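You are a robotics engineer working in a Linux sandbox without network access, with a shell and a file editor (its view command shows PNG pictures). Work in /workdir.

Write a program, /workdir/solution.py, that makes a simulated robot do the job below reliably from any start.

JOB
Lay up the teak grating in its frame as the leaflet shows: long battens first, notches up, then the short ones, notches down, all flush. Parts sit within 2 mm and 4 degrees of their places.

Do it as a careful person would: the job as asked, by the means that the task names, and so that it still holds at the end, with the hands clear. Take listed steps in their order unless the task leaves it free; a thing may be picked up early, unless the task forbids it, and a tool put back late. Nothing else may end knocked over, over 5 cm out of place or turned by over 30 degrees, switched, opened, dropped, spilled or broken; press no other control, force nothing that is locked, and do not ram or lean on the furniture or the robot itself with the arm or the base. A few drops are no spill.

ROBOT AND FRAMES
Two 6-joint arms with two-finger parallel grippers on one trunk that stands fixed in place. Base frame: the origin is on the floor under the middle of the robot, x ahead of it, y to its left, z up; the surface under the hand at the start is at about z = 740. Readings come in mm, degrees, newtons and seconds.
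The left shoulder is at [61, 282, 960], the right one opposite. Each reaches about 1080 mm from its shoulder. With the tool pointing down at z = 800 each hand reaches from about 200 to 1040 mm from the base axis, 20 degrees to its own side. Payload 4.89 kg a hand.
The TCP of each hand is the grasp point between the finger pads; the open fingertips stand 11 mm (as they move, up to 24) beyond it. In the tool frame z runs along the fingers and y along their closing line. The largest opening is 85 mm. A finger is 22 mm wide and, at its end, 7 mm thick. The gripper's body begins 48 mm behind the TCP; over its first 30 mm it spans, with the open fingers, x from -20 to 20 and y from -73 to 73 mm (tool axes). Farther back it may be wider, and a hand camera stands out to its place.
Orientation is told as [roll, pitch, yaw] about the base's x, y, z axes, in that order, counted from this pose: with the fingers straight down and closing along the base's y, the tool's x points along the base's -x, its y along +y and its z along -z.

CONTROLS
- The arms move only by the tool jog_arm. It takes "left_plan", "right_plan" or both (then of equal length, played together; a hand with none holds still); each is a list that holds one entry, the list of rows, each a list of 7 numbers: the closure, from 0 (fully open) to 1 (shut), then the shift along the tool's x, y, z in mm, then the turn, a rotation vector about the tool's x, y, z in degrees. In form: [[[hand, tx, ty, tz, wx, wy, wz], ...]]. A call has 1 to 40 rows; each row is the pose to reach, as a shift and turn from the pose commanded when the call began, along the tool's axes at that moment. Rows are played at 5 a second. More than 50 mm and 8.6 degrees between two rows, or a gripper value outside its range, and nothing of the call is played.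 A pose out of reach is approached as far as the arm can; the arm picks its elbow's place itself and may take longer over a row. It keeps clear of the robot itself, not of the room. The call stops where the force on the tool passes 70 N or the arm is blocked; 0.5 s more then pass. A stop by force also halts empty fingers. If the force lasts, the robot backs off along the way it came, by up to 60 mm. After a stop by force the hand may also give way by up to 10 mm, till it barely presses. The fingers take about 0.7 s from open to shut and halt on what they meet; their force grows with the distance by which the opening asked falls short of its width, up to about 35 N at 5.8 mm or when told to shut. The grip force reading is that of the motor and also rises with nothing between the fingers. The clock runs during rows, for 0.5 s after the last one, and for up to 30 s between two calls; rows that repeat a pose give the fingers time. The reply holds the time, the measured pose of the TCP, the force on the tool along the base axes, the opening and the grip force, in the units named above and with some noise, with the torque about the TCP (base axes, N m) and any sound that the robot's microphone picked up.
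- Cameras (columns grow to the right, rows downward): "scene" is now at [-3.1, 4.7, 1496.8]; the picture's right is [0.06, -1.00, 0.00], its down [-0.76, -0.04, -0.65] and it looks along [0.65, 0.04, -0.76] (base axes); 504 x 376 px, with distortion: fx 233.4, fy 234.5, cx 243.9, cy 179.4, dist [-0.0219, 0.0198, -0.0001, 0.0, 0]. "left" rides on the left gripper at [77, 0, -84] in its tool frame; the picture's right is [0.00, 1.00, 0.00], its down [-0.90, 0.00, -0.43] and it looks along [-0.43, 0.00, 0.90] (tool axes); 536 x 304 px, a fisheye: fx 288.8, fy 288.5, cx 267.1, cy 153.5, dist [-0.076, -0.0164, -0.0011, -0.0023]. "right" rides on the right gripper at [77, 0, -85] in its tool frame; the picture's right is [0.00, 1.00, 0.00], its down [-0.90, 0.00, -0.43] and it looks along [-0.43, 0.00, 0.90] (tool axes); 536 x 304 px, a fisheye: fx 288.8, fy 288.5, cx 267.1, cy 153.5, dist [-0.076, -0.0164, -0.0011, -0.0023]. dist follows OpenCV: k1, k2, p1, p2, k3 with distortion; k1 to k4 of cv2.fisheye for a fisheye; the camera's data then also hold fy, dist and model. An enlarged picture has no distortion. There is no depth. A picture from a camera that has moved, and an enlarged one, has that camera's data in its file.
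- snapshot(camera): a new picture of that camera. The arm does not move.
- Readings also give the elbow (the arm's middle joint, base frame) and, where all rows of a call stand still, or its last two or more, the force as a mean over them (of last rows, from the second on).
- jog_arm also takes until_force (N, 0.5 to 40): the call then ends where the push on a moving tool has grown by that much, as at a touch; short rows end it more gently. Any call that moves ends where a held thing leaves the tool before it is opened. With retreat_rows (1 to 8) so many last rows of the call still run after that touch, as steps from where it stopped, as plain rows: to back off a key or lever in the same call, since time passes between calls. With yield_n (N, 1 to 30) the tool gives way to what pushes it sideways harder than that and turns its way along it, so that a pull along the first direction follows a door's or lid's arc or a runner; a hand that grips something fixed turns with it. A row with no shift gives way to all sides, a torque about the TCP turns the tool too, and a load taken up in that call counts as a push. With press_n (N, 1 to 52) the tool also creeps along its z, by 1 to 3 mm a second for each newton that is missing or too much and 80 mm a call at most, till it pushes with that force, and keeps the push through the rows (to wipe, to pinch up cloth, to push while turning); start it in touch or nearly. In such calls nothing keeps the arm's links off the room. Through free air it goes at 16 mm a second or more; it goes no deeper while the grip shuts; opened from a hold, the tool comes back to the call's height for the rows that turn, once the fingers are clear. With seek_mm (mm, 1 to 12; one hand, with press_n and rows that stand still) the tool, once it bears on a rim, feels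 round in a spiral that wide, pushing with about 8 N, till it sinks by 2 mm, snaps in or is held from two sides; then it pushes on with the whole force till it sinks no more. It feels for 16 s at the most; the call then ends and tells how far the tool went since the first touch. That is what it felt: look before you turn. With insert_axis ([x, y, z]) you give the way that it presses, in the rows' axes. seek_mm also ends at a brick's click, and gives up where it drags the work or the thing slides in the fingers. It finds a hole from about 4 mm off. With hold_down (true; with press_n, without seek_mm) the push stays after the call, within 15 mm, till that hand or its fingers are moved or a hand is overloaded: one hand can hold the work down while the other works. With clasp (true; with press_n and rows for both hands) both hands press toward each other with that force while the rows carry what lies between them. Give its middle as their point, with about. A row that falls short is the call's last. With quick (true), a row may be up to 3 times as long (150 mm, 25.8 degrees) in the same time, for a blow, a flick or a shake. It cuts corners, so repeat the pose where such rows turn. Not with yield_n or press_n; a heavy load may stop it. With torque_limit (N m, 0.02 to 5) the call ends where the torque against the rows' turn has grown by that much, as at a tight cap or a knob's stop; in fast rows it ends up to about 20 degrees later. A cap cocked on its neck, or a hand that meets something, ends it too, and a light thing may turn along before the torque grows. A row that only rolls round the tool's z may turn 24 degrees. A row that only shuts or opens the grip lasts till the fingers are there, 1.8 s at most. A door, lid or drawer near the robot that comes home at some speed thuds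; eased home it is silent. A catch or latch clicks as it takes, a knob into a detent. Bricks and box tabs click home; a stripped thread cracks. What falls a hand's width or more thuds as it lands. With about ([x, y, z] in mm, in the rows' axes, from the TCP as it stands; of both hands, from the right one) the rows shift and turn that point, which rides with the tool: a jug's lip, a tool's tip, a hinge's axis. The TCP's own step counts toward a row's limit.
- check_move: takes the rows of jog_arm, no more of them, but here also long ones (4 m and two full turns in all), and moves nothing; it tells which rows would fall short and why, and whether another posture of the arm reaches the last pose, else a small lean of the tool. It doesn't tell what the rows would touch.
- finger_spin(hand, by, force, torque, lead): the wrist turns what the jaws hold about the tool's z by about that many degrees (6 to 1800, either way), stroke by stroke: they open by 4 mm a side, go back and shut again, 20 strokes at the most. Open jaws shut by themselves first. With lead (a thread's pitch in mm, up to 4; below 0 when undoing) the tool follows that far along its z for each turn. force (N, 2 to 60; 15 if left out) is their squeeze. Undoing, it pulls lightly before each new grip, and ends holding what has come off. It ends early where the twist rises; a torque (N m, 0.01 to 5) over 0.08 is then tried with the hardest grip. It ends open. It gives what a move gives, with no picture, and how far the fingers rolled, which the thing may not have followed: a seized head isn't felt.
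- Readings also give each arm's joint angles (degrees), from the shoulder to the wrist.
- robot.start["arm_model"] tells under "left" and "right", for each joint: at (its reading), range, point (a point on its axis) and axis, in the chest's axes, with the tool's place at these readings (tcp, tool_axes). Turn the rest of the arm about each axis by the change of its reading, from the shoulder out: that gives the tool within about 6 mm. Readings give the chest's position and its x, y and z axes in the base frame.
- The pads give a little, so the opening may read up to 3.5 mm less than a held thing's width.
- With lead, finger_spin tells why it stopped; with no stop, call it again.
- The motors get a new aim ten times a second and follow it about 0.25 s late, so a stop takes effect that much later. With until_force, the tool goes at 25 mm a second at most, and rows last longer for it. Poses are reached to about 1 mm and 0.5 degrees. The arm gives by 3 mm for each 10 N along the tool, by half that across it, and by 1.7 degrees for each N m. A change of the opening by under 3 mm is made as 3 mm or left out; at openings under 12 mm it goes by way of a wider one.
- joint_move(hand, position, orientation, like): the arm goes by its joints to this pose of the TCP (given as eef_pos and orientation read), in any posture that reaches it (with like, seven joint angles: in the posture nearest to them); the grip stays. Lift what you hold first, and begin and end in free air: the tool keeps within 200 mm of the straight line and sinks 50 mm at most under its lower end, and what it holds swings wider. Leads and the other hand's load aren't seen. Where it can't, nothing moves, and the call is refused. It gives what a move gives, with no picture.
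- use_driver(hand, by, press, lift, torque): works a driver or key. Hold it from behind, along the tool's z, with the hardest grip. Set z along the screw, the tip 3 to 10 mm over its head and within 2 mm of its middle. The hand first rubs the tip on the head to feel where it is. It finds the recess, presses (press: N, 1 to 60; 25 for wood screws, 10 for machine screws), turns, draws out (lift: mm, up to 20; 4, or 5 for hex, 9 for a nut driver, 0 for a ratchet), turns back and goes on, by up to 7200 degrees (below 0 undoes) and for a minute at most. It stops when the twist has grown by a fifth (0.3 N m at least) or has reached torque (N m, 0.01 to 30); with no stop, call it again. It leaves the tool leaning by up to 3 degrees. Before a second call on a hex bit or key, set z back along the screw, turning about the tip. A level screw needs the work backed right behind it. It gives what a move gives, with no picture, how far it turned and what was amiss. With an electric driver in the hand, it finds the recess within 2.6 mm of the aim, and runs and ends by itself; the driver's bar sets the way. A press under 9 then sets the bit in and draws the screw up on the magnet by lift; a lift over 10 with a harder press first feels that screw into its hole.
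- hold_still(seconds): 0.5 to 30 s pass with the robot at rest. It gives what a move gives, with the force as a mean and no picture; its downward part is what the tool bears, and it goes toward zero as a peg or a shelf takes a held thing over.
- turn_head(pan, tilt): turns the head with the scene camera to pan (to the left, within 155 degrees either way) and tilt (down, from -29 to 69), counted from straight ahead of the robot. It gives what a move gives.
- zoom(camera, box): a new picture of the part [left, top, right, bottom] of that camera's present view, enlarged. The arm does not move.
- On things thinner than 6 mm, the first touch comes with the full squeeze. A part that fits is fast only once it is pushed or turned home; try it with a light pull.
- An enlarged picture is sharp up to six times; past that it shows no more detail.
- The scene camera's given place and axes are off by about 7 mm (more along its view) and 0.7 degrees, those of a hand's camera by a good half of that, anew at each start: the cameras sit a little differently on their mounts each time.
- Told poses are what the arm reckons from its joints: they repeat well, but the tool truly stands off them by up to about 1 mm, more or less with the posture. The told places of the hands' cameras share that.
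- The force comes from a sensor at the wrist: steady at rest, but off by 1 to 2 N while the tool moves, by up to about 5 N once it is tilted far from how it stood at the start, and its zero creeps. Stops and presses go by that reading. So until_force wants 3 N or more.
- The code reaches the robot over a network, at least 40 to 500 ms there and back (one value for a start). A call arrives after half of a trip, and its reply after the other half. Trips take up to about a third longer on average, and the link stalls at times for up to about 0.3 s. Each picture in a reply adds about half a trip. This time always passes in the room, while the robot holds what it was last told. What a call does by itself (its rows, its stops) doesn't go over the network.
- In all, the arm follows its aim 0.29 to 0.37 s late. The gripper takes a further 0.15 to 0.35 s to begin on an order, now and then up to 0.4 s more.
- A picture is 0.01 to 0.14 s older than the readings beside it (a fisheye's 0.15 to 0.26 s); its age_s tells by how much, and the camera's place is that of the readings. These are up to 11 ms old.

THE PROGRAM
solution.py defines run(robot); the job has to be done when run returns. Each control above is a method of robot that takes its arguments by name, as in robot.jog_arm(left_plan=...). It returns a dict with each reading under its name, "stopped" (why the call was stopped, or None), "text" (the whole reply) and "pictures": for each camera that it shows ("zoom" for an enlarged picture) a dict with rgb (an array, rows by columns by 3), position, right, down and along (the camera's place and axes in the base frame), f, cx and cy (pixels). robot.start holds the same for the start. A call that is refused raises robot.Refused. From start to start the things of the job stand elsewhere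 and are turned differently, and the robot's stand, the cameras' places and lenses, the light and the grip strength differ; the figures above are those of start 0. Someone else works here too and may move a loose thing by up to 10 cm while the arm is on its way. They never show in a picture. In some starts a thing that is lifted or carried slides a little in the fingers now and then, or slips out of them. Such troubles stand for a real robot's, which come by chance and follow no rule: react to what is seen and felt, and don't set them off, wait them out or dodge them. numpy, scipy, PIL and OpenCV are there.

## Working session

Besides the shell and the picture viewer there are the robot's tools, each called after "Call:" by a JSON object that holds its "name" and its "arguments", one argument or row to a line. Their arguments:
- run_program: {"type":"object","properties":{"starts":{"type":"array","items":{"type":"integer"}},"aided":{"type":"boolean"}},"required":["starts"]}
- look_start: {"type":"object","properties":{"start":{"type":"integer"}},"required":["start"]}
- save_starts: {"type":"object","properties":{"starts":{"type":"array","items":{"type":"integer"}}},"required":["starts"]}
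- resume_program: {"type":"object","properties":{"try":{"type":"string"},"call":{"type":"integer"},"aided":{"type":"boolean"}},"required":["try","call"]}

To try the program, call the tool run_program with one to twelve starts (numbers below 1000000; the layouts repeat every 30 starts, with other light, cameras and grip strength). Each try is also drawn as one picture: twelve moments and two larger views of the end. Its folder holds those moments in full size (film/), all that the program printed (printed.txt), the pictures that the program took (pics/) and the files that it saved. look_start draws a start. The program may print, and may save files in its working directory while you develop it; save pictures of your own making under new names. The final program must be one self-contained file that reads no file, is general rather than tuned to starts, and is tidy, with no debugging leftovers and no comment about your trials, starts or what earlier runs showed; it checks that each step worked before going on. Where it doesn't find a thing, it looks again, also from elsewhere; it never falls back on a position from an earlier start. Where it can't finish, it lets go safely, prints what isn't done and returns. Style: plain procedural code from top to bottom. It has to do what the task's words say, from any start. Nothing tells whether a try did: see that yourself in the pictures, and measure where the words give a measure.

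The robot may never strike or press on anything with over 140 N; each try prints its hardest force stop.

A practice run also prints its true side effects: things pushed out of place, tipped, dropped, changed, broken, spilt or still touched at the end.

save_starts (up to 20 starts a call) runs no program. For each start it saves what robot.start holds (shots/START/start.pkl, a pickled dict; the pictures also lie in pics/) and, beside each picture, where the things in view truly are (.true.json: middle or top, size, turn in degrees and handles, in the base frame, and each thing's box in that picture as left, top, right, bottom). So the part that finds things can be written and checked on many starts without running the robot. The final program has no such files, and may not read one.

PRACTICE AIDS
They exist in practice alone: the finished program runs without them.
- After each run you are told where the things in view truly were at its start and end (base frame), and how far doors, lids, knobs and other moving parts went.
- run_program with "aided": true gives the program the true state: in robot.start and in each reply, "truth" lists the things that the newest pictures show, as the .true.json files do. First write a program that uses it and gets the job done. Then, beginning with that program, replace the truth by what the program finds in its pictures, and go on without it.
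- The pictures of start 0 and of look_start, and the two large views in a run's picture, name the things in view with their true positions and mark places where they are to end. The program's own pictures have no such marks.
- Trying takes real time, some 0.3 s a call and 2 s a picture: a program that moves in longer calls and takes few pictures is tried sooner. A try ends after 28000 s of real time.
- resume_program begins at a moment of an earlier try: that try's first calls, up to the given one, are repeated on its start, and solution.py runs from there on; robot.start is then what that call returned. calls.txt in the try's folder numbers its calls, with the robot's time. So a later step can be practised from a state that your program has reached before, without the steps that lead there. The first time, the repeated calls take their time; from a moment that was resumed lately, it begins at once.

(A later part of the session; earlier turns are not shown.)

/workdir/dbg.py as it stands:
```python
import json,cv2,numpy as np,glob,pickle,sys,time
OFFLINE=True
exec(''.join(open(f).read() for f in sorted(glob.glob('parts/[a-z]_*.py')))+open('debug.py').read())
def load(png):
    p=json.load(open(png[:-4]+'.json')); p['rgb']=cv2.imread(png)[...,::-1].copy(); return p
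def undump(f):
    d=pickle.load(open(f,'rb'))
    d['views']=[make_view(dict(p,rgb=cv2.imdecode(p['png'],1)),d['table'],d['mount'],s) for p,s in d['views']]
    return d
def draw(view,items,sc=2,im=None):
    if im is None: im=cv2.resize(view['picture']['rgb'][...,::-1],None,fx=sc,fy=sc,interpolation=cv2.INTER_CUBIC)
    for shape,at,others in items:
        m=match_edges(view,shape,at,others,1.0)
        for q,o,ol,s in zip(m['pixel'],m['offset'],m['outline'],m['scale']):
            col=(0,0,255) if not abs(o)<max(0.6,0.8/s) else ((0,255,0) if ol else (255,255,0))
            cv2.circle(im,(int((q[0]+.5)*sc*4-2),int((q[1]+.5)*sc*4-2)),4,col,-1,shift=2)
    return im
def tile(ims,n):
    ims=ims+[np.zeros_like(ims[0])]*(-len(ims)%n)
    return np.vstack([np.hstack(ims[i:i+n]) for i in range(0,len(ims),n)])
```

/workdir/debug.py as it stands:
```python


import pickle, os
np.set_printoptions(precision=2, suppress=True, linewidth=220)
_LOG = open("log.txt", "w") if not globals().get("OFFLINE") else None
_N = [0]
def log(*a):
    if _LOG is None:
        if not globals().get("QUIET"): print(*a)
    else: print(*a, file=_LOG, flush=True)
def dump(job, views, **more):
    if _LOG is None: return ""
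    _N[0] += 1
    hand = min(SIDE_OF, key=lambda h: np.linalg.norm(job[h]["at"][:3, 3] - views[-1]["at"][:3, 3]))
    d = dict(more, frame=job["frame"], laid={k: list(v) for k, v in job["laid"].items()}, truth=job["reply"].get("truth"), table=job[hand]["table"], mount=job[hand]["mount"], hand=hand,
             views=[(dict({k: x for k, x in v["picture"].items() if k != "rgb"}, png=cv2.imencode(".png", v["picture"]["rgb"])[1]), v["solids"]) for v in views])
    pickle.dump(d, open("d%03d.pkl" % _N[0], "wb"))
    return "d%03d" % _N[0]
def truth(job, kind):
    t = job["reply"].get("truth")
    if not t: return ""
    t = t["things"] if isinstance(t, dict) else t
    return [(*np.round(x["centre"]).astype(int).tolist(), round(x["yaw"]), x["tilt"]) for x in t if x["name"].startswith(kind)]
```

```bash
cd /workdir; ls runs/010_start61 | head -20 | tr '\n' ' '; L=$(find runs/010_start61 -name log.txt); echo $L; grep -v "peak" $L | cut -c1-190 | head -90
```

```text
calls.txt d001.pkl d002.pkl d003.pkl d004.pkl d005.pkl d006.pkl d007.pkl d008.pkl d009.pkl d010.pkl d011.pkl d012.pkl d013.pkl d014.pkl d015.pkl d016.pkl d017.pkl d018.pkl d019.pkl runs/010_start61/log.txt
   frame_in [601.89  -6.47 762.75] -90.4 0.87
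   frame_in [609.49   2.33 757.57] -90.1 0.73
   !! right 11 [609.4   2.2 766.5] [  0.09  -0.13 -13.5   -0.1    0.1    0.1 ] 0.0 stopped in row 13 (right hand): the force on the tool changed by as much as was asked; the
right calibration views [0.83 0.87 0.86 0.84] 764.5
right mount [ -3.09   3.7   -7.12  -0.11  -0.05  -0.17 610.41  -1.18 -89.95] [0.43 0.39 0.49 0.38]
   frame_in [610.26  -1.44 763.3 ] -90.1 0.92
   !! left 37 [610.3  -1.6 767. ] [ -0.04  -0.16 -14.     0.     0.     0.  ] 0.0 stopped in row 12 (left hand): the force on the tool changed by as much as was asked; the 
left calibration views [0.9  0.9  0.95 0.92] 765.0
left mount [  0.43   1.5   -1.17   0.08  -0.06  -0.21 610.83  -1.02 -89.99] [0.38 0.45 0.38 0.36]
   frame_in [610.63  -2.43 763.34] -89.9 0.9
survey long 350 d001
      fit [641.55 363.   746.05] [-1.8  -0.   90.17] turns 0 edges 0.91 cross 0.89 [1030, 739, 696, 606] 1
      fit [710.33 333.31 745.66] [-2.42  0.5  75.41] turns 0 edges 0.85 cross 0.82 [750, 576, 412, 350] 1
      fit [491.56 302.61 748.55] [ -0.93  -0.5  107.47] turns 0 edges 0.87 cross 0.84 [436, 315, 310, 254] 1
      fit [582.82 355.27 746.9 ] [ 0.4  -0.05 80.69] turns 0 edges 0.86 cross 0.85 [932, 676, 616, 546] 1
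   found 4 of 4 [(492, 303, 748, -73, 0), (583, 356, 748, -99, 0), (641, 364, 748, -90, 0), (710, 334, 748, -104, 0)]
long left 67 inspect [491.56 302.61 748.55] -72.5 offset 60.0 d002
      fit [492.3  303.67 748.29] [  1.05   0.57 -72.6 ] turns 0 edges 0.86 cross 0.73 [288, 195, 190, 220] 1
  in hand [ 1.29 -0.13 -0.94  0.01  0.12 -0.27] 0.99 0.98 frame [-0.94  0.51  0.29  0.08  0.05 -0.07] 0.93 d003
  far    [-0.5  -0.17 17.03  0.12  1.97 -0.17] F [ 0.6  0.5 -1.5] T [-0.16  0.08 -0.06] 16.1
  near   [ 0.36 -0.12 12.04 -0.07  0.17  0.23] F [ 0.4  0.2 -1.4] T [-0.03  0.08 -0.  ] 16.1
  press  [ 0.08 -0.15 -1.46 -0.07  0.17  0.13] F [-0.9 -2.9 10.9] T [-0.16  0.06 -0.05] 16.1
  pressed [-0.2 -0.2] 0.0
long left 113 inspect [582.82 355.27 746.9 ] -99.3 offset 60.0 d004
      fit [582.74 355.9  748.64] [ -0.13   0.37 -99.44] turns 0 edges 0.84 cross 0.74 [271, 177, 193, 202] 1
DROP long left [591.12  -0.71] -87 f 1.00 roll 0
  set aside left 0 None
   frame_in [610.56  -1.43 764.72] -89.9 0.81
survey long 61 d005
      fit [709.95 334.18 746.66] [-2.02 -0.11 75.6 ] turns 0 edges 0.88 cross 0.86 [945, 728, 615, 630] 1
      fit [593.31  -0.85 759.42] [ 0.95  0.03 90.13] turns 2 edges 0.61 cross 0.32 [283, 182, 252, 242] 7
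      fit [641.44 363.98 746.41] [-0.48 -0.08 90.15] turns 0 edges 0.93 cross 0.91 [1126, 878, 710, 758] 1
   found 3 of 3 [(551, 0, 757, -90, 0), (591, 0, 767, -90, 44), (641, 364, 748, -90, 0), (710, 334, 748, -104, 0)]
long left 155 inspect [593.31  -0.85 759.42] -89.9 offset 60.0 d006
      fit [593.87  -5.06 759.59] [ -0.69   0.02 -89.89] turns 2 edges 0.58 cross 0.27 [48, 44, 63, 14] 7
      blocked
   frame_in [610.54  -1.39 764.42] -89.9 0.81
survey long 61 d007
      fit [709.86 334.01 746.76] [-2.34  0.04 75.61] turns 0 edges 0.87 cross 0.86 [942, 724, 624, 644] 1
      fit [593.3   -0.41 760.07] [ 0.29  0.14 90.12] turns 0 edges 0.55 cross 0.48 [299, 153, 236, 216] 7
      fit [641.39 363.84 746.31] [-1.66 -0.05 90.1 ] turns 0 edges 0.93 cross 0.90 [1131, 904, 724, 759] 1
   found 3 of 3 [(551, 0, 757, -90, 0), (591, 0, 767, -90, 44), (641, 364, 748, -90, 0), (710, 334, 748, -104, 0)]
long left 176 inspect [593.3   -0.41 760.07] 90.1 offset 60.0 d008
      fit [594.09   5.28 759.71] [ 0.24  0.1  90.09] turns 2 edges 0.58 cross 0.33 [40, 24, 76, 46] 7
      blocked
   frame_in [610.48  -1.36 765.61] -89.8 0.77
survey long -59 d009
      fit [594.22 -16.18 757.82] [-0.1  -0.29 90.16] turns 2 edges 0.41 cross 0.32 [12, -43, 83, 64] 7
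      fit [406.65 -53.42 719.76] [ 0.97 -0.17 90.06] turns 2 edges 0.94 cross 0.68 [366, 264, 368, 271] 1
      fit [406.76  79.78 721.57] [ 0.43 -1.58 89.87] turns 2 edges 0.94 cross 0.67 [351, 267, 372, 270] 1
      fit [406.63 213.22 717.37] [ 1.1  -3.81 89.9 ] turns 2 edges 0.94 cross 0.71 [360, 284, 376, 280] 1
      fit [ 407.02 -182.98  729.54] [ 0.59 -0.45 90.11] turns 2 edges 0.94 cross 0.67 [360, 274, 370, 272] 1
      fit [ 407.61 -342.25  744.12] [ 0.5   5.5  90.16] turns 2 edges 0.94 cross 0.70 [360, 295, 375, 274] 1
   found 0 of 3 [(551, 0, 757, -90, 0), (591, 0, 767, -90, 44), (641, 364, 748, -90, 0), (710, 334, 748, -104, 0)]
   frame_in [611.07  -2.56 763.29] -89.9 0.86
survey long 350 d010
      fit [641.51 362.75 745.9 ] [-2.08 -0.15 90.14] turns 0 edges 0.93 cross 0.92 [1082, 802, 640, 604] 1
      fit [710.18 333.03 746.37] [-3.17 -0.12 75.71] turns 0 edges 0.86 cross 0.85 [781, 597, 404, 362] 1
      fit [407.51  80.17 730.99] [ 1.3  -0.09 90.02] turns 2 edges 0.94 cross 0.70 [370, 298, 375, 300] 1
      fit [407.65 480.51 728.31] [ 1.04 -3.22 89.8 ] turns 2 edges 0.95 cross 0.73 [370, 280, 361, 268] 5
      fit [407.7  276.24 734.63] [ 1.07 -0.75 90.01] turns 2 edges 0.95 cross 0.72 [372, 281, 373, 266] 1
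      fit [407.7  377.45 732.74] [ 0.88  1.65 90.02] turns 2 edges 0.95 cross 0.72 [360, 262, 373, 281] 1
   found 2 of 3 [(551, 0, 757, -90, 0), (591, 0, 767, -90, 44), (641, 364, 748, -90, 0), (710, 334, 748, -104, 0)]
long left 216 inspect [710.18 333.03 746.37] -104.3 offset 60.0 d011
      fit [710.14 333.65 747.83] [   2.7     0.02 -104.47] turns 0 edges 0.90 cross 0.91 [317, 190, 196, 234] 1
  in hand [ 0.65 -0.03 -1.32 -0.    0.47 -0.16] 0.91 0.98 frame [-1.38  0.33 -0.04 -0.02 -0.07 -0.06] 0.89 d012
   !! left 233 [591.9  60.4 804.4] [ 0.89  0.74 -9.23 -0.11 -0.07 -0.15] 16.1 
  far    [-1.57  0.93 25.33  0.11  2.24  0.15] F [-3.  -2.2 19.6] T [-0.13 -0.11 -0.03] 16.1
   !! left 237 [592.   59.4 800.8] [ -0.22   0.84 -12.34  -0.12   0.61  -0.15] 16.1 
  near   [-0.05  1.04 23.2   0.11  0.84  0.15] F [-5.7 -1.7 28.4] T [-0.15  0.08 -0.02] 16.1
   !! left 240 [591.9  59.6 800.1] [ -0.29   0.74 -13.13  -0.32  -0.13  -0.15] 16.1 
  near   [ 0.17  1.01 23.77  0.32 -0.36  0.15] F [-4.7  0.6 27.4] T [-0.02  0.17  0.  ] 16.1
  press  [ 0.56 -0.27 23.77  0.12 -0.36  0.05] F [0.4 3.3 8.2] T [0.04 0.11 0.01] 16.1
  wiggle [ 0.57 -0.24 23.67 -0.08 -0.36  0.05] F [-1.1 -0.2 13.3] T [-0.05  0.06  0.  ] 16.1
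  wiggle [ 0.43 -0.17 23.56 -0.18 -0.26  0.05] F [ 1.2 -0.4 12.9] T [-0.05 -0.18 -0.03] 16.1
  in hand [-1.34  0.07  0.5   0.04  2.17 -0.18] 0.59 0.49 frame [ 0.19  0.58  0.18 -0.08  0.05  0.01] 0.94 d013
   !! left 259 [592.3  58.9 799.4] [-0.14  0.78 -6.69 -0.31  0.29  0.14] 16.1 
  far    [-1.    0.74 22.39  0.31  2.6  -0.14] F [-4.4 -0.3 15.6] T [-0.01 -0.23 -0.02] 16.1
   !! left 263 [592.4  59.3 798.7] [  0.1    0.88 -12.67  -0.02   0.27   0.15] 16.1 
  near   [-0.72  0.74 23.88  0.02  0.5  -0.14] F [-3.7 -1.3 26.6] T [-0.12  0.06 -0.02] 16.1
   !! left 267 [592.2  59.1 797.2] [ -0.34   0.68 -12.64  -0.23   0.13  -0.05] 16.1 
  near   [-0.34  0.82 23.01  0.22 -0.1   0.06] F [-3.2  0.8 28.3] T [-0.07 -0.04 -0.09] 16.1
  press  [-0.34 -0.14 23.3   0.02 -0.1   0.25] F [-1.   3.3  7.8] T [-0.   -0.06  0.03] 16.1
  wiggle [-0.34 -0.18 23.2  -0.08 -0.1   0.15] F [-2.4 -1.4 15.5] T [-0.08 -0.05  0.01] 16.1
  wiggle [-0.14 -0.36 23.2   0.02 -0.1  -0.15] F [-2.1 -0.7 12.9] T [-0.1  -0.04  0.11] 16.1
  in hand [-0.33 -0.11  1.61  0.01  1.29  0.22] 0.71 0.65 frame [ 0.18 -0.33 -0.01 -0.02  0.04  0.01] 0.91 d014
   !! left 285 [592.1  58.9 797.4] [-0.26  0.61 -7.85  0.12 -0.62 -0.06] 16.1 
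  far    [-0.79  0.65 24.49 -0.13  1.69  0.06] F [-4.1 -1.6 16.9] T [-0.21 -0.21  0.03] 16.1
   !! left 289 [592.1  58.6 795.7] [ -0.73   0.61 -12.8   -0.38   0.26  -0.06] 16.1 
  near   [-0.17  0.81 24.05  0.38  0.49  0.09] F [-3.7 -2.  28.5] T [-0.18  0.   -0.02] 16.1
```

View /workdir/runs/010_start61/film.png

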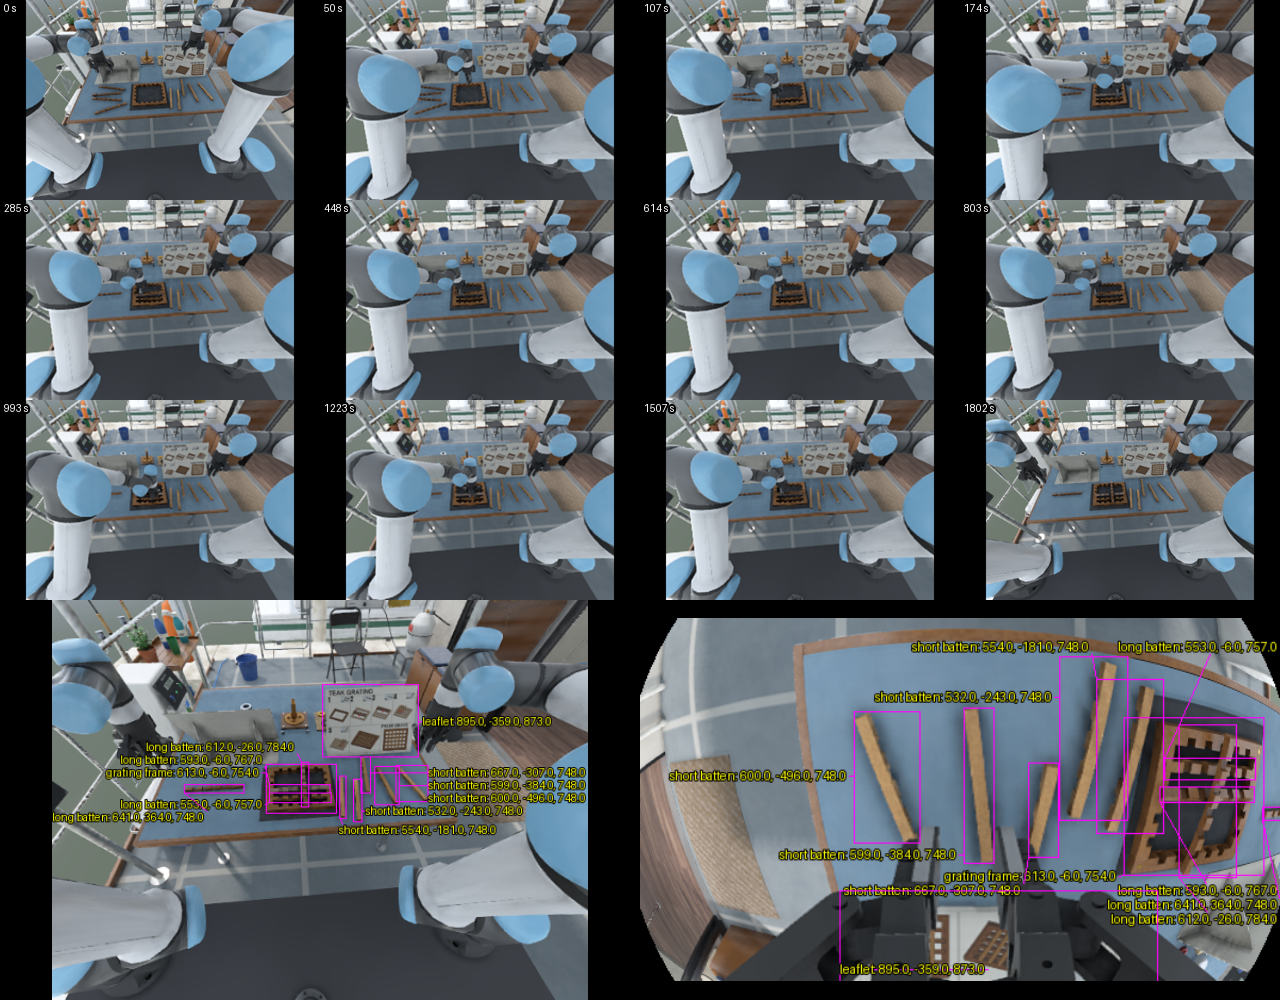

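```bash
cd /workdir && cat > t7.py <<'E'
exec(open('dbg.py').read())
ims=[]
for f in sys.argv[2:]:
    d=undump(f'runs/{sys.argv[1]}/{f}.pkl')
    ims+=[v['picture']['rgb'][...,::-1] for v in d['views']]
cv2.imwrite('view/m.png',tile(ims,3))
E
python t7.py 010_start61 d006 d002 d003 d005; grep -c . runs/010_start61/log.txt; grep -E "inspect|set aside|survey|fit " runs/010_start61/log.txt | cut -c1-170 | sed -n '38,56p'
```

```text
661
      fit [710.14 333.65 747.83] [   2.7     0.02 -104.47] turns 0 edges 0.90 cross 0.91 [317, 190, 196, 234] 1
  set aside left 0 [611.68 -21.34 773.  ]
long left 343 inspect [611.68 -21.34 773.  ] 0.0 offset 60.0 d016
      fit [611.52 -21.72 784.21] [-0.4   5.44  0.02] turns 0 edges 0.89 cross 0.86 [294, 235, 194, 206] 1
  set aside left 0 [611.88 -21.11 773.  ]
long left 471 inspect [611.88 -21.11 773.  ] -0.1 offset 20.0 d021
      fit [611.49 -21.28 784.3 ] [ 0.05  5.5  -0.18] turns 0 edges 0.92 cross 0.88 [351, 203, 174, 224] 1
  set aside left 0 [612.23 -22.3  773.  ]
long left 497 inspect [612.23 -22.3  773.  ] 0.1 offset 100.0 d023
      fit [615.2  -22.23 782.47] [-0.21  3.44 -0.14] turns 0 edges 0.50 cross 0.58 [20, 34, 47, 14] 4
survey long -21 d024
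      fit [594.38  -3.54 759.07] [ 1.26 -0.1  90.07] turns 2 edges 0.44 cross 0.26 [86, 11, 92, 124] 7
      fit [611.4  -23.17 782.82] [-0.84  4.74  0.15] turns 0 edges 0.69 cross 0.73 [483, 232, 241, 243] 1
      fit [406.55 -41.62 716.26] [ 0.91  0.03 90.09] turns 2 edges 0.95 cross 0.73 [372, 264, 370, 280] 7
      fit [406.98  88.89 733.27] [ 0.21 -1.83 89.86] turns 2 edges 0.92 cross 0.73 [350, 243, 360, 248] 1
      fit [406.69 258.58 720.43] [ 0.91 -1.77 89.9 ] turns 2 edges 0.94 cross 0.70 [358, 286, 375, 270] 1
      fit [ 406.86 -151.73  720.2 ] [ 0.9   0.86 90.1 ] turns 2 edges 0.94 cross 0.67 [360, 267, 370, 266] 1
long left 525 inspect [611.4  -23.17 782.82] 0.1 offset 60.0 d025
      fit [612.31 -22.47 784.12] [-0.76  5.57  0.01] turns 0 edges 0.85 cross 0.84 [291, 229, 196, 215] 1
```

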